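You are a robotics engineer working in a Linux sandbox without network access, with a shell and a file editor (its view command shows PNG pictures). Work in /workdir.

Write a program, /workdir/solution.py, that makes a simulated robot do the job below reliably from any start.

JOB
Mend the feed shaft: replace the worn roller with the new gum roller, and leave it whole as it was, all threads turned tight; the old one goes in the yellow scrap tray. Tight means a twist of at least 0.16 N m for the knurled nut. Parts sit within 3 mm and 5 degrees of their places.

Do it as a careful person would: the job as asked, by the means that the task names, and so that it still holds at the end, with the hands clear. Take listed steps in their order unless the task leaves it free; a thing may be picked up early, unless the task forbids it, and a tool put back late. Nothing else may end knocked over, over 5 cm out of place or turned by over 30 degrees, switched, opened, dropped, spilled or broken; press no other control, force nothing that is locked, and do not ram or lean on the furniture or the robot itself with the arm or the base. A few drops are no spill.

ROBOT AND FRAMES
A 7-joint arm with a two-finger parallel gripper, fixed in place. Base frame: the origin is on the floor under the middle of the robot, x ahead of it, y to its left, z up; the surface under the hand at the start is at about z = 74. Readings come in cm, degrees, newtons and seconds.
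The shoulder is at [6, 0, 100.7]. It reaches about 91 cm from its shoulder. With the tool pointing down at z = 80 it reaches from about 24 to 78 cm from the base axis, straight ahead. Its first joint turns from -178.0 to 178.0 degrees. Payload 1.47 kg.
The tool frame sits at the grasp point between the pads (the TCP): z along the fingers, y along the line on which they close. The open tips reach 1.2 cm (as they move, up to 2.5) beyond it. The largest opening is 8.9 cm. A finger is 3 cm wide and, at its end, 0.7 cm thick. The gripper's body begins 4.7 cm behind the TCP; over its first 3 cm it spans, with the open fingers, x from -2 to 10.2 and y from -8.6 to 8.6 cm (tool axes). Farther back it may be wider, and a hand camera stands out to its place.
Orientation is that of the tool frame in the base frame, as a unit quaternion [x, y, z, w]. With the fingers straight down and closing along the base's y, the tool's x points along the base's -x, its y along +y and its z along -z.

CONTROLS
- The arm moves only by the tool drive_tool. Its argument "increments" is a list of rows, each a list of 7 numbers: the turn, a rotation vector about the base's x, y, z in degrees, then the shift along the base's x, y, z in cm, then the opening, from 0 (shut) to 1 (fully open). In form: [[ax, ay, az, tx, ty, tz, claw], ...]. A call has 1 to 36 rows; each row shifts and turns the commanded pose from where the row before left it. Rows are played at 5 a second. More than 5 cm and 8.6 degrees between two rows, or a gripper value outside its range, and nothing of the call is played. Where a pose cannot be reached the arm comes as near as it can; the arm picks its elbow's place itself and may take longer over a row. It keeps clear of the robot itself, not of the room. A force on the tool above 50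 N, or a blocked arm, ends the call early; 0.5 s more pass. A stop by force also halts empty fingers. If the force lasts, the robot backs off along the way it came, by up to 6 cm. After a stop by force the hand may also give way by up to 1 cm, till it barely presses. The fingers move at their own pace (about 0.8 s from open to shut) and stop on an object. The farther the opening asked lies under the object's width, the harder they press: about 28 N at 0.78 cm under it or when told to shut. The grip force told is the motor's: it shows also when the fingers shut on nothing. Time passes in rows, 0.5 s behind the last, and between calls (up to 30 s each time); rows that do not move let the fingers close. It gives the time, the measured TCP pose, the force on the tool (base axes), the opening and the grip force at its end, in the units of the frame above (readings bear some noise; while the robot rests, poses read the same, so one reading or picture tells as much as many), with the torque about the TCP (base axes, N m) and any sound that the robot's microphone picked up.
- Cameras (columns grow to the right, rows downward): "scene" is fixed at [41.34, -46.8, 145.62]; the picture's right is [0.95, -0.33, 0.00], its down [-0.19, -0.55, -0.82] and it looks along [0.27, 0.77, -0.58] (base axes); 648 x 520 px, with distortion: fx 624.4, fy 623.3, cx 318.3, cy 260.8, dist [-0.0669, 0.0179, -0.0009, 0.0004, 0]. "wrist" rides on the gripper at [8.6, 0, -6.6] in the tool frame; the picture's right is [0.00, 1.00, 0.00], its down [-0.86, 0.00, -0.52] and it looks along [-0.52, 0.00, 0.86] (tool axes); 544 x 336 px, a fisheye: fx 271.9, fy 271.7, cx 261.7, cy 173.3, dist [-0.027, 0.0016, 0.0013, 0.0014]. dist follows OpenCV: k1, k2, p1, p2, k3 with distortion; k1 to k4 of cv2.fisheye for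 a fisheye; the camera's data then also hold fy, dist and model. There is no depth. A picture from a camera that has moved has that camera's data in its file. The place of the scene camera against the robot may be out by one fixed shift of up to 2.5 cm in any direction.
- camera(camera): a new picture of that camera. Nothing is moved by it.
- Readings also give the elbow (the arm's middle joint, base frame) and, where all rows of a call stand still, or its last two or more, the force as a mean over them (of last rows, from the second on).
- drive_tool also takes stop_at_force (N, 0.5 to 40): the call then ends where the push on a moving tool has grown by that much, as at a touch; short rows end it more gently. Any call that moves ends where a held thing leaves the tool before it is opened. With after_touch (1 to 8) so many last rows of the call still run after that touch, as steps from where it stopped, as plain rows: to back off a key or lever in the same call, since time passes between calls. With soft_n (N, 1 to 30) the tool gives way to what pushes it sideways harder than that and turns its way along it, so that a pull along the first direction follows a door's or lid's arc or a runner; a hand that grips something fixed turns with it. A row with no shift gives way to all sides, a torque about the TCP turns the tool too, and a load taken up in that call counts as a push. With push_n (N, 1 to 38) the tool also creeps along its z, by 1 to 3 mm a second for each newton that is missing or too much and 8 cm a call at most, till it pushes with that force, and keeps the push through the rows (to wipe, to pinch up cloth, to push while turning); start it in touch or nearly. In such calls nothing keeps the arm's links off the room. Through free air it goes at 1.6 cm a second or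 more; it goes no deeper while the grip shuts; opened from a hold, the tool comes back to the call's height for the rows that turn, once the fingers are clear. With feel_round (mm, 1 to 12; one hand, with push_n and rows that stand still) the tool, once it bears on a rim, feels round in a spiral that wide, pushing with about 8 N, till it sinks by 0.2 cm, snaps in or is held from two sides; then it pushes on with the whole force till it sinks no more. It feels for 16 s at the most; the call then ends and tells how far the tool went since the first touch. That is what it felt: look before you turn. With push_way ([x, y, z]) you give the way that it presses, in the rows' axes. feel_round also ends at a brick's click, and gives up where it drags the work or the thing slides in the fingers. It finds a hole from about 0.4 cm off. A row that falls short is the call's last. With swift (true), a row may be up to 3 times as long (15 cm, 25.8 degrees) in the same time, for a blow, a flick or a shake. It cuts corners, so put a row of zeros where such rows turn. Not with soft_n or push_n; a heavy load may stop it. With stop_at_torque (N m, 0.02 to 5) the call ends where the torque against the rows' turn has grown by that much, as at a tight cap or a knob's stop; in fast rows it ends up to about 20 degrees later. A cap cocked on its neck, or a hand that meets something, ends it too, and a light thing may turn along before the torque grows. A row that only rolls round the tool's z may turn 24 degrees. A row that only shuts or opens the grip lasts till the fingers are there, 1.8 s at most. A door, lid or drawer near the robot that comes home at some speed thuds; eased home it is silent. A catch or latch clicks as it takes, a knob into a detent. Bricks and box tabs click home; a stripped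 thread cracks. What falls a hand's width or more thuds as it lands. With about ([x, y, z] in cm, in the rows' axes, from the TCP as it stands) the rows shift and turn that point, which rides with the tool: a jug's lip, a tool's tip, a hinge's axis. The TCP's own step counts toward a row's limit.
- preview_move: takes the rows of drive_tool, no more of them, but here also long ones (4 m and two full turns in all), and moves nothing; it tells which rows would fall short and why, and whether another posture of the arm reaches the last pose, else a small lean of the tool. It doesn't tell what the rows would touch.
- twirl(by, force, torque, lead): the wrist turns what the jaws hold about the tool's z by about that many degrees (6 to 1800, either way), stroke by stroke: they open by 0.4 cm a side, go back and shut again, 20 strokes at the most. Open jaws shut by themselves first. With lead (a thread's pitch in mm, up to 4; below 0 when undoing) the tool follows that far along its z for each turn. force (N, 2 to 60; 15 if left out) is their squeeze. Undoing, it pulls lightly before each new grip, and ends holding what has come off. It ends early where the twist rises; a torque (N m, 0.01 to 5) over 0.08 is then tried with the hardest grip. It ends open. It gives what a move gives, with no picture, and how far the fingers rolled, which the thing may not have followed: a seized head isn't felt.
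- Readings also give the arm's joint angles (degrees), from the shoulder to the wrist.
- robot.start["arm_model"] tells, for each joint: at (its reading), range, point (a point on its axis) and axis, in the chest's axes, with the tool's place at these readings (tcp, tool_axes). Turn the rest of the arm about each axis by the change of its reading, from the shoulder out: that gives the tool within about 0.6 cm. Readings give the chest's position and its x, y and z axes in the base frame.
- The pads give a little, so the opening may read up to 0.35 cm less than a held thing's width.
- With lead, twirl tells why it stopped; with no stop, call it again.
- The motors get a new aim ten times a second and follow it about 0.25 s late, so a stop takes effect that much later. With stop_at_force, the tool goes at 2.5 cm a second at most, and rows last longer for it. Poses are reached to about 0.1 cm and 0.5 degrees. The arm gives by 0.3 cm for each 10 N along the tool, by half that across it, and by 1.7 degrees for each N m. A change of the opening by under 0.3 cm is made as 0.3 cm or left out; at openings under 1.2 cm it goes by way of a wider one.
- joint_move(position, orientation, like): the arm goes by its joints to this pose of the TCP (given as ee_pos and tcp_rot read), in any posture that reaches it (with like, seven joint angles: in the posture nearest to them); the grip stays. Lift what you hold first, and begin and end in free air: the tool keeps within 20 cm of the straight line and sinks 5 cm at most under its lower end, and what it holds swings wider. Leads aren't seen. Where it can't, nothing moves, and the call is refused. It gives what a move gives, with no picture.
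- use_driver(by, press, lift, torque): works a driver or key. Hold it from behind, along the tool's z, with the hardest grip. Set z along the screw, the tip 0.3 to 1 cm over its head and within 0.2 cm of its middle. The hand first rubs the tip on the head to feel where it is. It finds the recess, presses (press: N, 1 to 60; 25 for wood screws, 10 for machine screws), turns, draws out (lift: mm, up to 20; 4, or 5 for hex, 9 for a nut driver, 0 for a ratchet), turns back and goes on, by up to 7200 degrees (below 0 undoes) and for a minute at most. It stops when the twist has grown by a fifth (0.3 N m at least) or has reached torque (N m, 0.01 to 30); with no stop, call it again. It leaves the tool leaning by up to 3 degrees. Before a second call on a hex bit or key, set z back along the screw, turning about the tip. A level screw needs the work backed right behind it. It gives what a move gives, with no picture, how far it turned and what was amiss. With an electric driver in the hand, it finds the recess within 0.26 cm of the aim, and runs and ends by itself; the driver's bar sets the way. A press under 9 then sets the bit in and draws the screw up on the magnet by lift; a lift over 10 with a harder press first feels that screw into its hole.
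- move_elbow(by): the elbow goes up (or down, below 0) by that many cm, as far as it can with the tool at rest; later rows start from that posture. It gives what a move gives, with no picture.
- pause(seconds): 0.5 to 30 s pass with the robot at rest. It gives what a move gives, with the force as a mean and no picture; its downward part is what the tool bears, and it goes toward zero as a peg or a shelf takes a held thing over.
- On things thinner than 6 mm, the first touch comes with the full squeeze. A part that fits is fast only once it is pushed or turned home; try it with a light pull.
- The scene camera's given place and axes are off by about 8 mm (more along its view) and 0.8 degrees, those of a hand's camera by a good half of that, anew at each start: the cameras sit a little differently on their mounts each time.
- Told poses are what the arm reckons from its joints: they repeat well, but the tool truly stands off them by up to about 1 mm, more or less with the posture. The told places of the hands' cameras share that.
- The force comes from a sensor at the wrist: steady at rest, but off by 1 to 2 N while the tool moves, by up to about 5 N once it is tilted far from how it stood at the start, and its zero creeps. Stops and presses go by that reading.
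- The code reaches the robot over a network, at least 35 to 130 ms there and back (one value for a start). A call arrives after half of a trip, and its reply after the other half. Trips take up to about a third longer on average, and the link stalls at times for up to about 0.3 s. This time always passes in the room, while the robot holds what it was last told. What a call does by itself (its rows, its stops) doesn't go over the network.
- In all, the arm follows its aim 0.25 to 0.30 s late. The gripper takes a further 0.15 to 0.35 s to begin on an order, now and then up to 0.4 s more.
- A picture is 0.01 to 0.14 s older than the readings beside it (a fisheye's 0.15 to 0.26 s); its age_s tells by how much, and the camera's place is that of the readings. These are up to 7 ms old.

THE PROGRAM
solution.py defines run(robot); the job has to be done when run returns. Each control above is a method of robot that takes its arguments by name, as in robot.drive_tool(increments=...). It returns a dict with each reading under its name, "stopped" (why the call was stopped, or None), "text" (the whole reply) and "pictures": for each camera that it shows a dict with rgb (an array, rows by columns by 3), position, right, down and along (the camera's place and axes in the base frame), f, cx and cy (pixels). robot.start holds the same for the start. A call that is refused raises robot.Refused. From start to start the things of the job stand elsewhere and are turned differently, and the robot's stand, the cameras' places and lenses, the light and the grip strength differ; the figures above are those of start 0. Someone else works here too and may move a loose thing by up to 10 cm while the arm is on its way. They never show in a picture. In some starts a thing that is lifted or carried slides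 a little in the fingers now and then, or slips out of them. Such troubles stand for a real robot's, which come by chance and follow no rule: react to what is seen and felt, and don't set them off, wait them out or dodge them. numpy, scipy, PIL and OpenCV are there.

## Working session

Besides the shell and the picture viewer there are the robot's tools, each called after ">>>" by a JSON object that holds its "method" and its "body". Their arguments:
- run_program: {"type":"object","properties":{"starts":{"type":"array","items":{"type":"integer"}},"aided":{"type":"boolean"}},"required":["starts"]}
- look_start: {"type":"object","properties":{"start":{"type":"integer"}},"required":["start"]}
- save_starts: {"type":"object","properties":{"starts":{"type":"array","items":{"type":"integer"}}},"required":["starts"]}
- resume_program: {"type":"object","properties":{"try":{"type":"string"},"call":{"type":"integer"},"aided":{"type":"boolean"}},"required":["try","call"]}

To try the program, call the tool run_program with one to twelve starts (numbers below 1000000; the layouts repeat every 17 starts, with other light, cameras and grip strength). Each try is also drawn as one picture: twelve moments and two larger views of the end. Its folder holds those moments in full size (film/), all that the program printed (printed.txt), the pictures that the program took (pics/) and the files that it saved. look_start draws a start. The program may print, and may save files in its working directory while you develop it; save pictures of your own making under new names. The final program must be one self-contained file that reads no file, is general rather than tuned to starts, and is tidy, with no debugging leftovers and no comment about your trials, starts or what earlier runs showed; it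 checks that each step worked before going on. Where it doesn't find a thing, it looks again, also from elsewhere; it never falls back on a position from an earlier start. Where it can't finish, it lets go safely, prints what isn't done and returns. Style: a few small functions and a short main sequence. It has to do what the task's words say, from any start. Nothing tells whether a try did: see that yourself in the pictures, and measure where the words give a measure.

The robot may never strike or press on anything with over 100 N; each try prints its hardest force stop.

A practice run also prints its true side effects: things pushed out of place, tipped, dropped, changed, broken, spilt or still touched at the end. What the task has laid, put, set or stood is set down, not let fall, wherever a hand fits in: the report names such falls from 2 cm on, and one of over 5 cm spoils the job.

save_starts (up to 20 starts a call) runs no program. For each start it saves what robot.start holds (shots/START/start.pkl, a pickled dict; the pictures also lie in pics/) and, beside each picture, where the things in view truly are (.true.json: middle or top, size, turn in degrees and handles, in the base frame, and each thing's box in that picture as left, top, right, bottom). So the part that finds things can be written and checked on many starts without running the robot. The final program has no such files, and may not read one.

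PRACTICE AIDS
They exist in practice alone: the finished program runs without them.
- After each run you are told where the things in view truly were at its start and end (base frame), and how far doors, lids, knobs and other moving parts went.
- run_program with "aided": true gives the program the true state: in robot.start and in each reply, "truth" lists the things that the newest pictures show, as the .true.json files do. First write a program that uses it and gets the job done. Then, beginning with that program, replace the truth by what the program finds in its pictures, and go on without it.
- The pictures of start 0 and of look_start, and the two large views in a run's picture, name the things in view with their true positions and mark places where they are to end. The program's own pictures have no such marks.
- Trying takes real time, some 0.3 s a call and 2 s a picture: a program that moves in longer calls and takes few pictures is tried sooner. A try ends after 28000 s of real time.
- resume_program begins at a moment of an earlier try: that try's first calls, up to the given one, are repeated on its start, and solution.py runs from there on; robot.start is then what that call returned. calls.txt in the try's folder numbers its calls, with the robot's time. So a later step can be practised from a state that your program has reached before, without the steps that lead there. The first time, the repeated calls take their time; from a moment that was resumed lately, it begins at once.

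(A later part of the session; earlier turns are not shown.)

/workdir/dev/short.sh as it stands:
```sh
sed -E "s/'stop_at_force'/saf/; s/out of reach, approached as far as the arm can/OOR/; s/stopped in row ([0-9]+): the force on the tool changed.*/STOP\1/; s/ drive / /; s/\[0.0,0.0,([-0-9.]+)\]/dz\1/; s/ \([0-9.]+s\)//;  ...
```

>>> {"method": "run_program", "body": {"starts": [100,101,102,103,104,105,106,107,108,109,110,111]}}

```text
start 100: the program ran to its end; ended at 1244 s after 268 calls; force stops 0; side effects: none; picture: runs/020_start100/film.png
truly, at the start (base frame, cm): shaft bearing middle [71.0, -5.0, 78.5], turned -90.0 degrees; brass spacer middle [71.0, -5.0, 79.9], turned -90.0 degrees; gum roller middle [57.5, -15.6, 75.4], turned -48.0 degrees; grooved pulley middle [71.0, -5.0, 84.4], turned -90.0 degrees; gum roller middle [71.0, -5.0, 86.7], turned -90.0 degrees; shaft bearing middle [71.0, -5.0, 88.6], turned -90.0 degrees; timing pulley middle [71.0, -5.0, 90.2], turned -90.0 degrees; knurled nut middle [71.0, -5.0, 92.0], turned -90.0 degrees; worn roller middle [71.0, -5.0, 82.1], turned -90.0 degrees; yellow scrap tray top [72.0, 21.0, 74.4], turned -90.0 degrees
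truly, at the end (base frame, cm): shaft bearing middle [71.0, -5.0, 78.5], turned -90.0 degrees; brass spacer middle [71.0, -5.0, 79.9], turned -90.0 degrees; gum roller middle [71.0, -5.0, 82.1], turned -35.0 degrees; grooved pulley middle [71.0, -5.0, 84.4], turned -88.0 degrees; gum roller middle [71.0, -5.0, 86.7], turned -89.0 degrees; shaft bearing middle [71.0, -5.0, 88.6], turned -89.0 degrees; timing pulley middle [71.0, -5.0, 90.2], turned -89.0 degrees; knurled nut middle [71.0, -5.0, 92.0], turned -87.0 degrees; worn roller middle [71.7, 20.4, 75.8], turned -68.0 degrees; yellow scrap tray top [72.0, 21.0, 74.4], turned -90.0 degrees; leaflet middle [89.5, -14.3, 87.3], turned -79.0 degrees; scrap tray middle [72.0, 21.0, 75.7], turned -90.0 degrees
Trouble: the nut is not tight on its seat.
Done: the roller is replaced and the nut is tight.

start 101: the program ran to its end; ended at 834 s after 238 calls; force stops 0; side effects: none; picture: runs/020_start101/film.png
truly, at the start (base frame, cm): shaft bearing middle [61.0, 25.0, 78.5], turned -90.0 degrees; brass spacer middle [61.0, 25.0, 79.9], turned -90.0 degrees; gum roller middle [62.8, 7.5, 75.4], turned -132.0 degrees; grooved pulley middle [61.0, 25.0, 84.4], turned -90.0 degrees; gum roller middle [61.0, 25.0, 86.7], turned -90.0 degrees; shaft bearing middle [61.0, 25.0, 88.6], turned -90.0 degrees; timing pulley middle [61.0, 25.0, 90.2], turned -90.0 degrees; knurled nut middle [61.0, 25.0, 92.0], turned -90.0 degrees; worn roller middle [61.0, 25.0, 82.1], turned -90.0 degrees; yellow scrap tray top [62.0, 51.0, 74.4], turned -90.0 degrees
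truly, at the end (base frame, cm): shaft bearing middle [61.0, 25.0, 78.5], turned -90.0 degrees; brass spacer middle [61.0, 25.0, 79.9], turned -90.0 degrees; gum roller middle [61.0, 25.0, 82.1], turned -115.0 degrees; grooved pulley middle [61.0, 25.0, 84.4], turned -91.0 degrees; gum roller middle [61.0, 25.0, 86.7], turned -91.0 degrees; shaft bearing middle [61.0, 25.0, 88.6], turned -90.0 degrees; timing pulley middle [61.0, 25.0, 90.2], turned -90.0 degrees; knurled nut middle [61.0, 25.0, 92.0], turned 77.0 degrees; worn roller middle [62.6, 50.7, 75.8], turned -73.0 degrees; yellow scrap tray top [62.0, 51.0, 74.4], turned -90.0 degrees; leaflet middle [84.3, 11.4, 87.3], turned -94.0 degrees; scrap tray middle [62.0, 51.0, 75.7], turned -90.0 degrees
Done: the roller is replaced and the nut is tight.

start 102: the program ran to its end; ended at 861 s after 240 calls; force stops 0; side effects: none; picture: runs/020_start102/film.png
truly, at the start (base frame, cm): shaft bearing middle [66.0, 20.0, 78.5], turned -90.0 degrees; brass spacer middle [66.0, 20.0, 79.9], turned -90.0 degrees; gum roller middle [56.4, 22.4, 75.4], turned -96.0 degrees; grooved pulley middle [66.0, 20.0, 84.4], turned -90.0 degrees; gum roller middle [66.0, 20.0, 86.7], turned -90.0 degrees; shaft bearing middle [66.0, 20.0, 88.6], turned -90.0 degrees; timing pulley middle [66.0, 20.0, 90.2], turned -90.0 degrees; knurled nut middle [66.0, 20.0, 92.0], turned -90.0 degrees; worn roller middle [66.0, 20.0, 82.1], turned -90.0 degrees; yellow scrap tray top [67.0, 46.0, 74.4], turned -90.0 degrees
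truly, at the end (base frame, cm): shaft bearing middle [66.0, 20.0, 78.5], turned -90.0 degrees; brass spacer middle [66.0, 20.0, 79.9], turned -90.0 degrees; gum roller middle [66.0, 20.0, 82.1], turned -91.0 degrees; grooved pulley middle [66.0, 20.0, 84.4], turned -89.0 degrees; gum roller middle [66.0, 20.0, 86.7], turned -89.0 degrees; shaft bearing middle [66.0, 20.0, 88.6], turned -90.0 degrees; timing pulley middle [66.0, 20.0, 90.2], turned -90.0 degrees; knurled nut middle [66.0, 20.0, 92.0], turned 101.0 degrees; worn roller middle [67.2, 45.5, 75.8], turned -72.0 degrees; yellow scrap tray top [67.0, 46.0, 74.4], turned -90.0 degrees; leaflet middle [91.1, 10.0, 87.3], turned -75.0 degrees; scrap tray middle [67.0, 46.0, 75.7], turned -90.0 degrees
Done: the roller is replaced and the nut is tight.

start 103: the program ran to its end; ended at 836 s after 238 calls; force stops 0; side effects: none; picture: runs/020_start103/film.png
truly, at the start (base frame, cm): shaft bearing middle [61.0, 0.0, 78.5], turned -90.0 degrees; brass spacer middle [61.0, 0.0, 79.9], turned -90.0 degrees; gum roller middle [69.4, 10.5, 75.4], turned -114.0 degrees; grooved pulley middle [61.0, 0.0, 84.4], turned -90.0 degrees; gum roller middle [61.0, 0.0, 86.7], turned -90.0 degrees; shaft bearing middle [61.0, 0.0, 88.6], turned -90.0 degrees; timing pulley middle [61.0, 0.0, 90.2], turned -90.0 degrees; knurled nut middle [61.0, 0.0, 92.0], turned -90.0 degrees; worn roller middle [61.0, 0.0, 82.1], turned -90.0 degrees; yellow scrap tray top [62.0, 26.0, 74.4], turned -90.0 degrees
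truly, at the end (base frame, cm): shaft bearing middle [61.0, 0.0, 78.5], turned -90.0 degrees; brass spacer middle [61.0, 0.0, 79.9], turned -90.0 degrees; gum roller middle [61.0, 0.0, 82.1], turned -164.0 degrees; grooved pulley middle [61.0, 0.0, 84.4], turned -83.0 degrees; gum roller middle [61.0, 0.0, 86.7], turned -90.0 degrees; shaft bearing middle [61.0, 0.0, 88.6], turned -90.0 degrees; timing pulley middle [61.0, 0.0, 90.2], turned -90.0 degrees; knurled nut middle [61.0, 0.0, 92.0], turned 86.0 degrees; worn roller middle [61.9, 25.6, 75.8], turned -65.0 degrees; yellow scrap tray top [62.0, 26.0, 74.4], turned -90.0 degrees; scrap tray middle [62.0, 26.0, 75.7], turned -90.0 degrees; leaflet middle [86.5, 6.8, 87.3], turned -89.0 degrees
Done: the roller is replaced and the nut is tight.

start 104: the program ran to its end; ended at 996 s after 331 calls; force stops 0; side effects: none; picture: runs/020_start104/film.png
truly, at the start (base frame, cm): shaft bearing middle [66.0, -5.0, 78.5], turned -90.0 degrees; brass spacer middle [66.0, -5.0, 79.9], turned -90.0 degrees; gum roller middle [65.6, -17.5, 75.4], turned -48.0 degrees; grooved pulley middle [66.0, -5.0, 84.4], turned -90.0 degrees; gum roller middle [66.0, -5.0, 86.7], turned -90.0 degrees; shaft bearing middle [66.0, -5.0, 88.6], turned -90.0 degrees; timing pulley middle [66.0, -5.0, 90.2], turned -90.0 degrees; knurled nut middle [66.0, -5.0, 92.0], turned -90.0 degrees; worn roller middle [66.0, -5.0, 82.1], turned -90.0 degrees; yellow scrap tray top [67.0, 21.0, 74.4], turned -90.0 degrees
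truly, at the end (base frame, cm): shaft bearing middle [66.0, -5.0, 78.5], turned -91.0 degrees; brass spacer middle [66.0, -5.0, 79.9], turned -91.0 degrees; gum roller middle [66.0, -5.0, 82.1], turned -37.0 degrees; grooved pulley middle [66.0, -5.0, 84.4], turned 31.0 degrees; gum roller middle [66.0, -5.0, 86.7], turned -86.0 degrees; shaft bearing middle [66.0, -5.0, 88.6], turned -90.0 degrees; timing pulley middle [66.0, -5.0, 90.2], turned -89.0 degrees; knurled nut middle [66.0, -5.0, 92.0], turned 93.0 degrees; worn roller middle [67.0, 20.6, 75.8], turned 180.0 degrees; yellow scrap tray top [67.0, 21.0, 74.4], turned -90.0 degrees; scrap tray middle [67.0, 21.0, 75.7], turned -90.0 degrees
Trouble: the worn roller is not properly in the fingers.
Trouble: the fingers missed the grooved pulley.
Done: the roller is replaced and the nut is tight.

start 105: the program ran to its end; ended at 1351 s after 329 calls; force stops 0; side effects: none; picture: runs/020_start105/film.png
truly, at the start (base frame, cm): shaft bearing middle [43.2, -50.2, 78.5], turned -135.0 degrees; brass spacer middle [43.2, -50.2, 79.9], turned -135.0 degrees; gum roller middle [31.1, -42.4, 75.4], turned 149.0 degrees; grooved pulley middle [43.2, -50.2, 84.4], turned -135.0 degrees; gum roller middle [43.2, -50.2, 86.7], turned -135.0 degrees; shaft bearing middle [43.2, -50.2, 88.6], turned -135.0 degrees; timing pulley middle [43.2, -50.2, 90.2], turned -135.0 degrees; knurled nut middle [43.2, -50.2, 92.0], turned -135.0 degrees; worn roller middle [43.2, -50.2, 82.1], turned -135.0 degrees; yellow scrap tray top [62.2, -32.5, 74.4], turned -135.0 degrees; scrap tray middle [62.2, -32.5, 75.7], turned -135.0 degrees
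truly, at the end (base frame, cm): shaft bearing middle [43.2, -50.2, 78.5], turned -152.0 degrees; brass spacer middle [43.2, -50.2, 79.9], turned -152.0 degrees; gum roller middle [43.2, -50.2, 82.1], turned 138.0 degrees; grooved pulley middle [43.1, -50.2, 84.4], turned -152.0 degrees; gum roller middle [43.2, -50.2, 86.7], turned -153.0 degrees; shaft bearing middle [43.1, -50.2, 88.6], turned -160.0 degrees; timing pulley middle [43.1, -50.2, 90.2], turned -160.0 degrees; knurled nut middle [43.2, -50.2, 92.0], turned -136.0 degrees; worn roller middle [61.9, -32.8, 75.8], turned -112.0 degrees; yellow scrap tray top [62.3, -32.5, 74.4], turned -135.0 degrees; scrap tray middle [62.3, -32.5, 75.7], turned -135.0 degrees; leaflet middle [49.1, -73.3, 87.3], turned -142.0 degrees
Trouble: the timing pulley is not properly in the fingers.
Trouble: the fingers missed the timing pulley.
Trouble: the nut is not tight on its seat.
Done: the roller is replaced and the nut is tight.

start 106: the program ran to its end; ended at 835 s after 241 calls; force stops 0; side effects: none; picture: runs/020_start106/film.png
truly, at the start (base frame, cm): shaft bearing middle [66.0, -20.0, 78.5], turned -90.0 degrees; brass spacer middle [66.0, -20.0, 79.9], turned -90.0 degrees; gum roller middle [57.8, -35.4, 75.4], turned 129.0 degrees; grooved pulley middle [66.0, -20.0, 84.4], turned -90.0 degrees; gum roller middle [66.0, -20.0, 86.7], turned -90.0 degrees; shaft bearing middle [66.0, -20.0, 88.6], turned -90.0 degrees; timing pulley middle [66.0, -20.0, 90.2], turned -90.0 degrees; knurled nut middle [66.0, -20.0, 92.0], turned -90.0 degrees; worn roller middle [66.0, -20.0, 82.1], turned -90.0 degrees; yellow scrap tray top [67.0, 6.0, 74.4], turned -90.0 degrees
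truly, at the end (base frame, cm): shaft bearing middle [66.0, -20.0, 78.5], turned -91.0 degrees; brass spacer middle [66.0, -20.0, 79.9], turned -91.0 degrees; gum roller middle [66.0, -20.0, 82.1], turned 145.0 degrees; grooved pulley middle [66.0, -20.0, 84.4], turned -92.0 degrees; gum roller middle [66.0, -20.0, 86.7], turned -94.0 degrees; shaft bearing middle [66.0, -20.0, 88.6], turned -94.0 degrees; timing pulley middle [66.0, -20.0, 90.2], turned -93.0 degrees; knurled nut middle [66.0, -20.0, 92.0], turned 81.0 degrees; worn roller middle [66.5, 6.0, 75.8], turned -66.0 degrees; yellow scrap tray top [67.0, 6.0, 74.4], turned -90.0 degrees; scrap tray middle [67.0, 6.0, 75.7], turned -90.0 degrees; leaflet middle [90.8, -15.4, 87.3], turned -109.0 degrees
Done: the roller is replaced and the nut is tight.

start 107: the program ran to its end; ended at 854 s after 257 calls; force stops 0; side effects: none; picture: runs/020_start107/film.png
truly, at the start (base frame, cm): shaft bearing middle [66.0, -20.0, 78.5], turned -90.0 degrees; brass spacer middle [66.0, -20.0, 79.9], turned -90.0 degrees; gum roller middle [53.2, -37.9, 75.4], turned 67.0 degrees; grooved pulley middle [66.0, -20.0, 84.4], turned -90.0 degrees; gum roller middle [66.0, -20.0, 86.7], turned -90.0 degrees; shaft bearing middle [66.0, -20.0, 88.6], turned -90.0 degrees; timing pulley middle [66.0, -20.0, 90.2], turned -90.0 degrees; knurled nut middle [66.0, -20.0, 92.0], turned -90.0 degrees; worn roller middle [66.0, -20.0, 82.1], turned -90.0 degrees; yellow scrap tray top [67.0, 6.0, 74.4], turned -90.0 degrees
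truly, at the end (base frame, cm): shaft bearing middle [66.0, -20.0, 78.5], turned -91.0 degrees; brass spacer middle [66.0, -20.0, 79.9], turned -91.0 degrees; gum roller middle [66.0, -20.0, 82.1], turned 88.0 degrees; grooved pulley middle [66.0, -20.0, 84.4], turned -91.0 degrees; gum roller middle [66.0, -20.0, 86.7], turned -95.0 degrees; shaft bearing middle [66.0, -20.0, 88.6], turned -91.0 degrees; timing pulley middle [66.0, -20.0, 90.2], turned -92.0 degrees; knurled nut middle [66.0, -20.0, 92.0], turned 17.0 degrees; worn roller middle [66.5, 5.9, 75.8], turned -66.0 degrees; yellow scrap tray top [67.0, 6.0, 74.4], turned -90.0 degrees; scrap tray middle [67.0, 6.0, 75.7], turned -90.0 degrees
Trouble: the nut is not between the fingers.
Done: the roller is replaced and the nut is tight.

start 108: the program ran to its end; ended at 838 s after 239 calls; force stops 0; side effects: none; picture: runs/020_start108/film.png
truly, at the start (base frame, cm): shaft bearing middle [50.2, -43.1, 78.5], turned -135.0 degrees; gum roller middle [37.2, -47.7, 75.4], turned 174.0 degrees; grooved pulley middle [50.2, -43.1, 84.4], turned -135.0 degrees; gum roller middle [50.2, -43.1, 86.7], turned -135.0 degrees; shaft bearing middle [50.2, -43.1, 88.6], turned -135.0 degrees; timing pulley middle [50.2, -43.1, 90.2], turned -135.0 degrees; knurled nut middle [50.2, -43.1, 92.0], turned -135.0 degrees; worn roller middle [50.2, -43.1, 82.1], turned -135.0 degrees; yellow scrap tray top [69.3, -25.5, 74.4], turned -135.0 degrees
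truly, at the end (base frame, cm): shaft bearing middle [50.2, -43.1, 78.5], turned -135.0 degrees; gum roller middle [50.2, -43.2, 82.1], turned -173.0 degrees; grooved pulley middle [50.2, -43.2, 84.4], turned -137.0 degrees; gum roller middle [50.2, -43.1, 86.7], turned -135.0 degrees; shaft bearing middle [50.2, -43.1, 88.6], turned -138.0 degrees; timing pulley middle [50.2, -43.1, 90.2], turned -135.0 degrees; knurled nut middle [50.2, -43.1, 92.0], turned 45.0 degrees; worn roller middle [68.9, -25.6, 75.8], turned -113.0 degrees; yellow scrap tray top [69.4, -25.5, 74.4], turned -135.0 degrees; scrap tray middle [69.4, -25.5, 75.7], turned -135.0 degrees; leaflet middle [69.3, -60.9, 87.3], turned -154.0 degrees
Done: the roller is replaced and the nut is tight.

start 109: the program ran to its end; ended at 1257 s after 273 calls; force stops 0; side effects: none; picture: runs/020_start109/film.png
truly, at the start (base frame, cm): shaft bearing middle [43.1, -43.1, 78.5], turned -135.0 degrees; brass spacer middle [43.1, -43.1, 79.9], turned -135.0 degrees; gum roller middle [54.6, -46.3, 75.4], turned -142.0 degrees; grooved pulley middle [43.1, -43.1, 84.4], turned -135.0 degrees; gum roller middle [43.1, -43.1, 86.7], turned -135.0 degrees; shaft bearing middle [43.1, -43.1, 88.6], turned -135.0 degrees; timing pulley middle [43.1, -43.1, 90.2], turned -135.0 degrees; knurled nut middle [43.1, -43.1, 92.0], turned -135.0 degrees; worn roller middle [43.1, -43.1, 82.1], turned -135.0 degrees; yellow scrap tray top [62.2, -25.5, 74.4], turned -135.0 degrees
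truly, at the end (base frame, cm): shaft bearing middle [43.1, -43.2, 78.5], turned -135.0 degrees; brass spacer middle [43.1, -43.2, 79.9], turned -135.0 degrees; gum roller middle [43.1, -43.1, 82.1], turned -59.0 degrees; grooved pulley middle [43.1, -43.1, 84.4], turned -134.0 degrees; gum roller middle [43.2, -43.1, 86.7], turned -130.0 degrees; shaft bearing middle [43.2, -43.1, 88.6], turned -134.0 degrees; timing pulley middle [43.1, -43.2, 90.2], turned -134.0 degrees; knurled nut middle [43.1, -43.1, 92.0], turned -129.0 degrees; worn roller middle [61.8, -25.7, 75.8], turned -111.0 degrees; yellow scrap tray top [62.3, -25.5, 74.4], turned -135.0 degrees; scrap tray middle [62.3, -25.5, 75.7], turned -135.0 degrees
Trouble: the nut is not tight on its seat.
Done: the roller is replaced and the nut is tight.

start 110: the program ran to its end; ended at 1665 s after 297 calls; force stops 0; side effects: none; picture: runs/020_start110/film.png
truly, at the start (base frame, cm): shaft bearing middle [71.0, 0.0, 78.5], turned -90.0 degrees; brass spacer middle [71.0, 0.0, 79.9], turned -90.0 degrees; gum roller middle [81.1, -5.7, 75.4], turned -70.0 degrees; grooved pulley middle [71.0, 0.0, 84.4], turned -90.0 degrees; gum roller middle [71.0, 0.0, 86.7], turned -90.0 degrees; shaft bearing middle [71.0, 0.0, 88.6], turned -90.0 degrees; timing pulley middle [71.0, 0.0, 90.2], turned -90.0 degrees; knurled nut middle [71.0, 0.0, 92.0], turned -90.0 degrees; worn roller middle [71.0, 0.0, 82.1], turned -90.0 degrees; yellow scrap tray top [72.0, 26.0, 74.4], turned -90.0 degrees
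truly, at the end (base frame, cm): shaft bearing middle [71.0, 0.0, 78.5], turned -111.0 degrees; brass spacer middle [71.0, 0.0, 79.9], turned -111.0 degrees; gum roller middle [71.0, 0.0, 82.1], turned -103.0 degrees; grooved pulley middle [71.0, 0.0, 84.4], turned -124.0 degrees; gum roller middle [71.0, 0.0, 86.7], turned -131.0 degrees; shaft bearing middle [71.0, 0.0, 88.6], turned 107.0 degrees; timing pulley middle [71.0, 0.0, 90.2], turned 107.0 degrees; knurled nut middle [71.0, 0.0, 92.0], turned 89.0 degrees; worn roller middle [72.1, 25.7, 75.8], turned -68.0 degrees; yellow scrap tray top [72.1, 26.0, 74.4], turned -90.0 degrees; scrap tray middle [72.1, 26.0, 75.7], turned -90.0 degrees; leaflet middle [97.7, -2.6, 87.3], turned -85.0 degrees
Trouble: the nut is not tight on its seat.
Trouble: the nut is not tight on its seat.
Done: the roller is replaced and the nut is tight.

start 111: the program ran to its end; ended at 830 s after 241 calls; force stops 0; side effects: none; picture: runs/020_start111/film.png
truly, at the start (base frame, cm): shaft bearing middle [43.2, -43.1, 78.5], turned -135.0 degrees; brass spacer middle [43.2, -43.1, 79.9], turned -135.0 degrees; gum roller middle [30.8, -38.5, 75.4], turned -90.0 degrees; grooved pulley middle [43.2, -43.1, 84.4], turned -135.0 degrees; gum roller middle [43.2, -43.1, 86.7], turned -135.0 degrees; shaft bearing middle [43.2, -43.1, 88.6], turned -135.0 degrees; timing pulley middle [43.2, -43.1, 90.2], turned -135.0 degrees; knurled nut middle [43.2, -43.1, 92.0], turned -135.0 degrees; worn roller middle [43.2, -43.1, 82.1], turned -135.0 degrees; yellow scrap tray top [62.2, -25.4, 74.4], turned -135.0 degrees
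truly, at the end (base frame, cm): shaft bearing middle [43.2, -43.1, 78.5], turned -135.0 degrees; brass spacer middle [43.2, -43.1, 79.9], turned -135.0 degrees; gum roller middle [43.2, -43.1, 82.1], turned -83.0 degrees; grooved pulley middle [43.2, -43.1, 84.4], turned -134.0 degrees; gum roller middle [43.2, -43.1, 86.7], turned -135.0 degrees; shaft bearing middle [43.2, -43.1, 88.6], turned -133.0 degrees; timing pulley middle [43.2, -43.1, 90.2], turned -135.0 degrees; knurled nut middle [43.2, -43.1, 92.0], turned 48.0 degrees; worn roller middle [61.9, -25.7, 75.8], turned -110.0 degrees; yellow scrap tray top [62.3, -25.5, 74.4], turned -135.0 degrees; scrap tray middle [62.3, -25.5, 75.7], turned -135.0 degrees; leaflet middle [55.2, -67.5, 87.3], turned -148.0 degrees
Done: the roller is replaced and the nut is tight.
```

```bash
cd /workdir && for s in 100 110; do echo "=== $s"; awk '/bring knurled nut screw_on/{f=1} f' runs/020_start$s/log.txt | grep -v 'spot_part\|choose_grip' | sh dev/short.sh 260 | sed -E 's/ q\[[^]]*\]//' | head -90; done
```

```text
=== 100
> bring knurled nut screw_on
>> fetch knurled nut
>>> close_in knurled nut
>>>> approach knurled nut (0,0,0.20) 45
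#215 t630.9 1r dz0.0  foot[70.81,-5.08,94.08] lean-0.5,0.7 F[-0.17,0.17,0.29] w4.77
#216 t631.7 1r dz0.52  foot[70.81,-5.1,94.68] lean-0.5,0.6 F[0.2,0.1,0.0] w4.77
#217 t633.1 4r [-10.39,-1.48,-0.0]  foot[60.42,-6.54,94.52] lean-0.0,-0.3 F[-0.3,0.3,0.5] w4.77
#218 t637.5 4r [-0.03,-0.04,-9.12] {saf: 8} foot[60.38,-6.52,85.42] lean0.2,0.2 F[0.3,0.0,0.5] w4.77
>>>> sight knurled nut
#219 camera pic29
  = sight  -> [60.38, -6.52, 74.0]
#220 t640.5 3r [-0.0,0.01,-5.02] {saf: 8} foot[60.37,-6.5,80.4] lean-0.3,0.1 F[-0.3,0.4,0.5] w4.77
>>>> sight knurled nut
#221 camera pic30
  = sight  -> [60.4, -6.47, 74.0]
  = close_in  -> ((0,0,0.20),45)
>>> pick_up knurled nut (0,0,0.20) 45
>>>> grasp knurled nut 45 0 0.00
#222 t641.6 1r dz0.0  foot[60.38,-6.51,80.43] lean-0.3,0.1 F[-0.02,0.28,0.39] w4.77
#223 t643.1 2r [0.02,0.01,-1.93] {saf: 8} foot[60.4,-6.53,78.52] lean0.2,0.1 F[0.2,0.2,0.3] w4.77
#224 t645.7 10r dz-4.52 {saf: 6} foot[60.45,-6.5,74.0] lean0.3,0.1 F[0.0,0.3,0.4] w4.77
#225 t646.7 2r [-0.07,0.03,-0.0] {saf: 8} foot[60.41,-6.47,74.0] lean-0.2,-0.3 F[0.0,0.3,0.6] w4.77
#226 t648.3 2r dz0.0  foot[60.41,-6.47,74.0] lean-0.2,-0.3 F[0.03,0.12,0.4] w3.16
#227 t649.4 2r dz6.0  foot[60.34,-6.44,79.97] lean-0.4,-0.4 F[0.2,0.3,-0.1] w3.16
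>> screw_on knurled nut
>>> find_bore knurled nut
#228 t651.0 4r dz14.63  foot[60.3,-6.52,94.68] lean-0.4,-0.3 F[0.3,0.3,0.2] w3.16
#229 t652.4 4r [10.55,1.44,-0.08]  foot[70.94,-4.98,94.55] lean0.3,-0.0 F[0.3,0.8,-0.2] w3.16
#230 t671.0 2r dz0.0 {'push_n': 8,'push_way': [0,0,-1],'feel_round': 6} foot[70.91,-5.11,92.03] lean-0.5,0.8 F[-0.38,-1.02,7.07] w3.16
#231 t672.7 1r dz0.0  foot[70.91,-5.11,92.04] lean-0.5,0.8 F[0.2,0.11,0.42] w4.03
#232 t673.4 1r dz0.36  foot[70.57,-5.1,91.8] lean-0.1,0.3 F[0.1,0.0,0.2] w4.03
#233 t674.8 2r dz0.0  foot[70.7,-5.29,91.73] lean-0.3,0.2 F[3.19,-1.15,0.3] w3.16
#234 t740.9 twirl  {'by': 1800,'force': 25,'torque': 0.25,'lead': 1.5} foot[70.97,-5.08,91.48] lean-0.4,0.5 F[-0.18,0.24,0.24] w4.71  {'fingers rolled': 930.0, 'strokes': 6}
#235 t805.4 twirl  {'by': 1800,'force': 25,'torque': 0.25,'lead': 1.5} foot[70.82,-5.12,91.22] lean-0.9,-0.1 F[-0.06,0.22,0.32] w4.71  {'fingers rolled': 900.0, 'strokes': 6}
#236 t843.1 twirl  {'by': 1800,'force': 25,'torque': 0.25,'lead': 1.5} foot[70.98,-5.11,91.02] lean0.2,-0.8 F[-0.01,0.19,0.38] w4.71 the twist at the wrist rose to the torque asked for {'fingers rolled': 309.0, 'strokes': 4}
!! screw_on Trouble('the nut is not tight on its seat')
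>> put_aside knurled nut
#237 t844.3 3r dz0.0  foot[70.98,-5.1,91.03] lean0.2,-0.8 F[0.08,0.17,0.47] w4.71
#238 t845.1 1r dz0.0  foot[70.98,-5.11,91.03] lean0.2,-0.8 F[0.06,0.17,0.46] w4.71
#239 t846.0 1r dz3.57  foot[70.93,-5.04,94.7] lean0.1,-0.9 F[0.3,0.3,0.8] w4.71
#240 t848.6 10r [-0.08,-0.09,-0.1]  foot[70.92,-5.11,94.5] lean0.2,-0.2 F[0.5,0.1,0.3] w4.71
>>> level_on_shaft knurled nut
#241 camera pic31
  = find_level pic31 knurled nut [70.85, -5.06, 92.9] 90.70 93.20 -> (91.30,0.33)
  = level_on_shaft  -> 91.30
>> fetch knurled nut
>>> take_off knurled nut
#242 t849.9 2r [-0.08,0.05,0.1]  foot[70.78,-5.11,94.6] lean0.1,0.3 F[0.0,0.1,0.4] w4.71
>>>> grasp knurled nut 45 0
#243 t850.7 1r dz0.0  foot[70.78,-5.11,94.6] lean0.1,0.3 F[-0.02,0.07,0.4] w4.71
#244 t851.7 2r [0.08,0.06,-0.0]  foot[70.86,-5.04,94.63] lean0.2,-0.2 F[-0.1,0.1,0.3] w4.71
#245 t853.7 7r dz-3.33 {saf: 6} foot[70.81,-4.98,91.18] lean0.3,-0.1 F[0.1,0.1,0.6] w4.71
#246 t854.6 2r [0.03,-0.07,0.12] {saf: 8} foot[70.91,-5.07,91.39] lean-0.3,-0.2 F[-0.1,0.2,0.3] w4.71
#247 t856.3 2r dz0.0  foot[70.94,-5.09,91.4] lean-0.3,-0.2 F[0.33,-0.11,0.53] w3.16
>>>> unscrew knurled nut
#248 t927.4 twirl  {'by': -1800,'force': 25,'torque': 0.6,'lead': -1.5} foot[70.95,-5.07,91.69] lean0.1,0.1 F[-0.17,0.27,0.49] w4.77  {'fingers rolled': -1020.0, 'strokes': 6}
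#249 t991.5 twirl  {'by': -1800,'force': 25,'torque': 0.6,'lead': -1.5} foot[70.89,-5.04,92.09] lean-0.6,-0.1 F[0.09,0.19,0.45] w4.77  {'fingers rolled': -720.0, 'strokes': 5}
#250 t1039.1 twirl  {'by': -1800,'force': 25,'torque': 0.6,'lead': -1.5} foot[70.96,-5.05,92.79] lean-0.1,0.1 F[0.0,0.2,0.3] w3.16 it has come off its thread and is still held {'fingers rolled': -540.0, 'strokes': 4}
#251 t1040.5 4r dz1.81 {saf: 15} foot[70.84,-5.06,94.6] lean-0.1,0.1 F[0.0,0.0,0.6] w3.16
>> screw_on knurled nut
>>> find_bore knurled nut
#252 t1042.6 4r [-11.0,0.85,2.0]  foot[59.9,-4.14,96.67] lean-0.1,0.1 F[0.2,0.0,0.3] w3.16
#253 t1051.2 36r [-0.1,0.05,-0.05]  foot[60.13,-4.35,96.63] lean-0.0,0.2 F[0.1,0.2,0.3] w3.16
#254 t1054.2 12r [-0.03,0.02,-0.02]  foot[59.9,-4.31,96.57] lean0.1,0.1 F[-0.1,0.1,0.2] w3.16
#255 t1055.6 4r [10.95,-0.74,-1.97]  foot[70.81,-5.11,94.57] lean0.1,0.0 F[-0.2,0.2,0.0] w3.16
#256 t1064.3 2r dz0.0 {'push_n': 8,'push_way': [0,0,-1],'feel_round': 6} foot[70.9,-5.14,92.2] lean0.1,0.3 F[0.26,-0.14,6.42] w3.16 stopped in row 2: it sank and bears again, or is held from two sides; the commanded pose is now the meas
#257 t1065.5 1r dz0.0  foot[70.9,-5.14,92.2] lean0.1,0.3 F[-0.07,0.14,0.66] w4.03
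#258 t1066.3 1r dz0.2  foot[70.91,-5.18,92.37] lean0.1,0.3 F[0.2,0.2,0.6] w4.03
#259 t1067.9 2r dz0.0  foot[70.91,-5.18,92.41] lean0.1,0.3 F[0.16,0.12,0.7] w3.16
#260 t1133.4 twirl  {'by': 1800,'force': 25,'torque': 0.25,'lead': 1.5} foot[70.81,-5.17,92.16] lean0.2,0.0 F[-0.01,0.19,0.53] w4.77  {'fingers rolled': 920.0, 'strokes': 6}
#261 t1200.3 twirl  {'by': 1800,'force': 25,'torque': 0.25,'lead': 1.5} foot[70.8,-5.14,91.83] lean0.1,0.2 F[0.04,0.14,0.57] w4.77  {'fingers rolled': 910.0, 'strokes': 6}
#262 t1237.7 twirl  {'by': 1800,'force': 25,'torque': 0.25,'lead': 1.5} foot[71.02,-5.24,91.74] lean-0.3,0.6 F[0.11,0.07,0.57] w4.77 the twist at the wrist rose to the torque asked for {'fingers rolled': 309.0, 'strokes': 4}
>>> leave_seated knurled nut
#263 t1238.5 1r dz0.0  foot[71.02,-5.24,91.74] lean-0.3,0.6 F[0.15,-0.09,0.58] w4.77
#264 t1239.4 1r dz2.86  foot[71.01,-5.25,94.53] lean-0.3,0.6 F[0.2,-1.0,0.6] w4.77
>>>> level_on_shaft knurled nut
#265 camera pic32
  = find_level pic32 knurled nut [70.85, -5.06, 92.9] 90.70 93.20 -> (91.60,0.36)
  = level_on_shaft  -> 91.60
> withdraw
#266 t1240.8 1r dz0.0  foot[70.95,-5.21,94.61] lean-0.3,0.6 F[0.15,-0.18,0.6] w5.77
#267 t1241.6 1r dz0.0  foot[70.94,-5.21,94.61] lean-0.3,0.6 F[0.13,-0.2,0.64] w5.77
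#268 t1243.6 3r [-11.96,0.94,6.0]  foot[59.06,-4.29,100.61] lean-0.3,0.6 F[0.1,0.0,0.5] w5.77
=== 110
> bring knurled nut screw_on
>> fetch knurled nut
>>> close_in knurled nut
>>>> approach knurled nut (0,0,0.20) 45
#214 t635.6 1r dz0.0  foot[70.87,-0.0,94.06] lean-0.8,1.0 F[-0.14,-0.29,0.14] w4.75
#215 t636.5 1r dz0.54  foot[70.86,-0.03,94.58] lean-0.8,1.0 F[-0.3,-0.2,0.4] w4.75
#216 t637.9 4r [-10.23,-4.56,0.08]  foot[60.55,-4.62,94.6] lean0.0,0.3 F[-0.2,0.3,0.5] w4.75
#217 t642.5 4r [-0.0,0.0,-9.2] {saf: 8} foot[60.58,-4.58,85.39] lean0.1,0.1 F[-0.2,-0.1,0.5] w4.75
>>>> sight knurled nut
#218 camera pic29
  = sight  -> [60.44, -4.65, 74.0]
#219 t645.6 3r [-0.14,-0.06,-4.99] {saf: 8} foot[60.41,-4.73,80.39] lean0.2,-0.4 F[-0.2,-0.3,0.3] w4.75
>>>> sight knurled nut
#220 camera pic30
  = sight  -> [60.54, -4.58, 74.0]
  = close_in  -> ((0,0,0.20),45)
>>> pick_up knurled nut (0,0,0.20) 45
>>>> grasp knurled nut 45 0 0.00
#221 t646.7 1r dz0.0  foot[60.42,-4.72,80.42] lean0.2,-0.4 F[-0.27,-0.31,0.22] w4.75
#222 t648.3 2r [0.05,0.09,-1.92] {saf: 8} foot[60.51,-4.64,78.5] lean0.1,0.0 F[0.0,-0.2,0.4] w4.75
#223 t651.0 10r dz-4.5 {saf: 6} foot[60.53,-4.61,73.94] lean0.1,0.0 F[-0.1,0.1,0.3] w4.75
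#224 t652.3 2r [-0.04,-0.01,0.06] {saf: 8} foot[60.43,-4.59,74.01] lean-0.4,-0.0 F[-0.4,0.1,0.0] w4.75
#225 t653.8 2r dz0.0  foot[60.44,-4.63,74.04] lean-0.4,-0.0 F[-0.34,-0.27,0.54] w3.15
#226 t655.0 2r dz6.0  foot[60.49,-4.56,79.98] lean-0.4,-0.0 F[-0.2,-0.1,-0.2] w3.15
>> screw_on knurled nut
>>> find_bore knurled nut
#227 t656.4 4r dz14.62  foot[60.41,-4.58,94.6] lean-0.4,-0.2 F[0.0,-0.6,-0.6] w3.15
#228 t657.8 4r [10.57,4.45,0.0]  foot[71.05,-0.11,94.59] lean0.2,0.1 F[-0.2,-0.4,-0.3] w3.15
#229 t676.5 2r dz0.0 {'push_n': 8,'push_way': [0,0,-1],'feel_round': 6} foot[70.98,-0.08,92.02] lean0.3,0.2 F[-0.14,-0.51,6.82] w3.12
#230 t678.1 1r dz0.0  foot[70.98,-0.07,92.03] lean0.3,0.2 F[-0.24,0.0,0.3] w4.03
#231 t679.0 1r dz0.37  foot[71.15,0.03,91.67] lean0.7,0.4 F[-0.6,-0.4,0.3] w4.03
#232 t680.4 2r dz0.0  foot[71.13,0.08,91.55] lean1.0,0.4 F[-1.46,0.47,0.66] w3.12
#233 t746.2 twirl  {'by': 1800,'force': 25,'torque': 0.25,'lead': 1.5} foot[71.01,0.05,91.21] lean0.7,-0.1 F[0.21,-0.28,-0.01] w4.71  {'fingers rolled': 930.0, 'strokes': 6}
#234 t813.5 twirl  {'by': 1800,'force': 25,'torque': 0.25,'lead': 1.5} foot[70.94,-0.06,91.04] lean-0.2,0.4 F[0.35,-0.27,-0.21] w4.71  {'fingers rolled': 900.0, 'strokes': 6}
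#235 t851.7 twirl  {'by': 1800,'force': 25,'torque': 0.25,'lead': 1.5} foot[71.05,-0.04,91.06] lean-0.2,-0.4 F[-0.05,-0.04,-0.15] w4.67 the twist at the wrist rose to the torque asked for {'fingers rolled': 308.0, 'strokes': 4}
!! screw_on Trouble('the nut is not tight on its seat')
>> put_aside knurled nut
#236 t852.9 3r dz0.0  foot[71.05,-0.04,91.06] lean-0.2,-0.4 F[-0.34,-0.17,-0.15] w4.67
#237 t853.8 1r dz0.0  foot[71.05,-0.04,91.06] lean-0.2,-0.4 F[-0.34,-0.17,-0.14] w4.67
#238 t854.8 1r dz3.54  foot[70.98,-0.04,94.65] lean-0.2,-0.4 F[-0.3,-0.1,0.1] w4.67
#239 t856.5 4r [-10.98,-0.0,1.91]  foot[60.01,-0.06,96.56] lean0.2,0.0 F[-0.6,0.2,-0.4] w4.67
#240 t859.6 12r [-0.02,-0.01,0.04]  foot[60.09,-0.08,96.57] lean-0.4,0.2 Fdz0.2 w4.67
#241 t861.0 4r [10.9,-0.04,-1.97]  foot[70.91,-0.1,94.5] lean0.3,-0.2 F[-0.4,0.1,-0.4] w4.67
>>> level_on_shaft knurled nut
#242 camera pic31
  = find_level pic31 knurled nut [70.97, -0.11, 92.9] 90.70 93.20 -> (91.50,0.30)
  = level_on_shaft  -> 91.50
>> fetch knurled nut
>>> take_off knurled nut
#243 t862.4 2r [0.04,-0.01,0.1]  foot[70.94,-0.13,94.7] lean-0.4,0.2 F[-0.3,-0.2,0.2] w4.67
>>>> grasp knurled nut 45 0
#244 t863.2 1r dz0.0  foot[70.95,-0.13,94.69] lean-0.4,0.2 F[-0.31,-0.12,0.09] w4.67
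#245 t864.2 2r [0.04,0.01,-0.09]  foot[71.02,-0.08,94.57] lean0.3,-0.1 F[-0.1,0.0,-0.1] w4.67
#246 t866.3 7r dz-3.27 {saf: 6} foot[71.02,-0.07,91.28] lean0.3,-0.1 F[-0.2,0.0,0.1] w4.67
#247 t867.3 2r [-0.06,-0.03,0.02] {saf: 8} foot[70.92,-0.12,91.31] lean0.1,0.3 Fdz0.0 w4.67
#248 t869.0 2r dz0.0  foot[70.92,-0.12,91.3] lean0.1,0.3 F[-0.12,0.06,0.15] w3.19
>>>> unscrew knurled nut
#249 t939.8 twirl  {'by': -1800,'force': 25,'torque': 0.6,'lead': -1.5} foot[71.11,-0.08,91.71] lean-0.8,0.1 F[-0.03,-0.17,-0.11] w4.75  {'fingers rolled': -1030.0, 'strokes': 6}
#250 t1005.4 twirl  {'by': -1800,'force': 25,'torque': 0.6,'lead': -1.5} foot[71.06,-0.08,91.99] lean-0.3,0.4 F[-0.41,-0.01,0.12] w4.75  {'fingers rolled': -710.0, 'strokes': 5}
#251 t1052.2 twirl  {'by': -1800,'force': 25,'torque': 0.6,'lead': -1.5} foot[71.01,-0.09,92.72] lean0.2,0.3 F[-0.3,-0.2,-0.2] w3.19 it has come off its thread and is still held {'fingers rolled': -540.0, 'strokes': 4}
#252 t1053.6 4r dz1.88 {saf: 15} foot[70.94,-0.11,94.58] lean0.2,0.3 F[-0.4,-0.1,-0.2] w3.19
>> screw_on knurled nut
>>> find_bore knurled nut
#253 t1055.1 4r [-10.92,0.02,2.02]  foot[60.0,-0.06,96.56] lean0.1,-0.1 F[-0.3,-0.6,-0.1] w3.19
#254 t1062.9 36r [-0.02,-0.03,0.03]  foot[60.08,-0.04,96.58] lean-0.2,-0.0 F[-0.9,-0.9,0.4] w3.19
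#255 t1066.0 12r [-0.01,-0.01,0.01]  foot[60.08,-0.02,96.6] lean-0.0,0.1 F[-0.1,-0.2,0.2] w3.19
#256 t1067.5 4r [10.89,-0.08,-2.0]  foot[70.93,-0.17,94.61] lean-0.2,-0.2 F[-0.5,-0.4,0.3] w3.15
#257 t1086.2 2r dz0.0 {'push_n': 8,'push_way': [0,0,-1],'feel_round': 6} foot[71.02,-0.11,92.04] lean-0.1,0.3 F[0.17,-0.05,6.83] w3.12
#258 t1087.9 1r dz0.0  foot[71.02,-0.12,92.05] lean-0.1,0.3 F[-0.46,-0.32,0.58] w4.03
#259 t1088.7 1r dz0.35  foot[71.02,-0.13,91.69] lean0.1,-0.2 F[-0.3,-0.3,0.0] w4.03
#260 t1090.3 2r dz0.0  foot[71.02,-0.12,91.7] lean0.1,-0.2 F[-0.42,-0.28,0.05] w3.12
#261 t1154.7 twirl  {'by': 1800,'force': 25,'torque': 0.25,'lead': 1.5} foot[70.99,-0.07,91.35] lean-0.5,0.7 F[0.36,-0.37,0.01] w4.71  {'fingers rolled': 930.0, 'strokes': 6}
#262 t1219.8 twirl  {'by': 1800,'force': 25,'torque': 0.25,'lead': 1.5} foot[71.03,0.01,91.08] lean-0.2,0.1 F[-0.12,-0.65,0.4] w4.71  {'fingers rolled': 900.0, 'strokes': 6}
#263 t1259.3 twirl  {'by': 1800,'force': 25,'torque': 0.25,'lead': 1.5} foot[71.04,0.04,91.09] lean0.3,-0.2 F[-0.2,-0.6,0.34] w4.67 the twist at the wrist rose to the torque asked for {'fingers rolled': 309.0, 'strokes': 4}
!! screw_on Trouble('the nut is not tight on its seat')
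>> put_aside knurled nut
#264 t1260.5 3r dz0.0  foot[71.04,0.05,91.1] lean0.3,-0.2 F[-0.27,-0.72,0.39] w4.67
#265 t1261.4 1r dz0.0  foot[71.04,0.05,91.1] lean0.3,-0.2 F[-0.26,-0.71,0.39] w4.67
#266 t1263.0 1r dz3.5  foot[71.05,0.0,94.47] lean0.4,-0.2 F[-0.4,-0.4,0.5] w4.64
#267 t1265.3 4r [-11.04,-0.01,2.13]  foot[59.99,-0.03,96.79] lean-0.1,-0.1 F[0.0,-0.6,0.3] w4.67
#268 t1268.3 12r [0.01,0.02,-0.19]  foot[60.04,-0.05,96.61] lean-0.2,-0.1 F[-0.3,-0.4,0.2] w4.67
#269 t1270.6 4r [10.93,-0.07,-2.01]  foot[70.91,-0.06,94.58] lean0.3,0.1 F[-0.3,-0.3,0.3] w4.67
>>> level_on_shaft knurled nut
#270 camera pic32
  = find_level pic32 knurled nut [70.97, -0.11, 92.9] 90.70 93.20 -> (91.40,0.29)
  = level_on_shaft  -> 91.40
>> fetch knurled nut
>>> take_off knurled nut
#271 t1271.9 2r [0.05,-0.04,0.02]  foot[70.93,-0.07,94.58] lean-0.3,0.0 F[-0.6,-0.4,0.2] w4.67
>>>> grasp knurled nut 45 0
```

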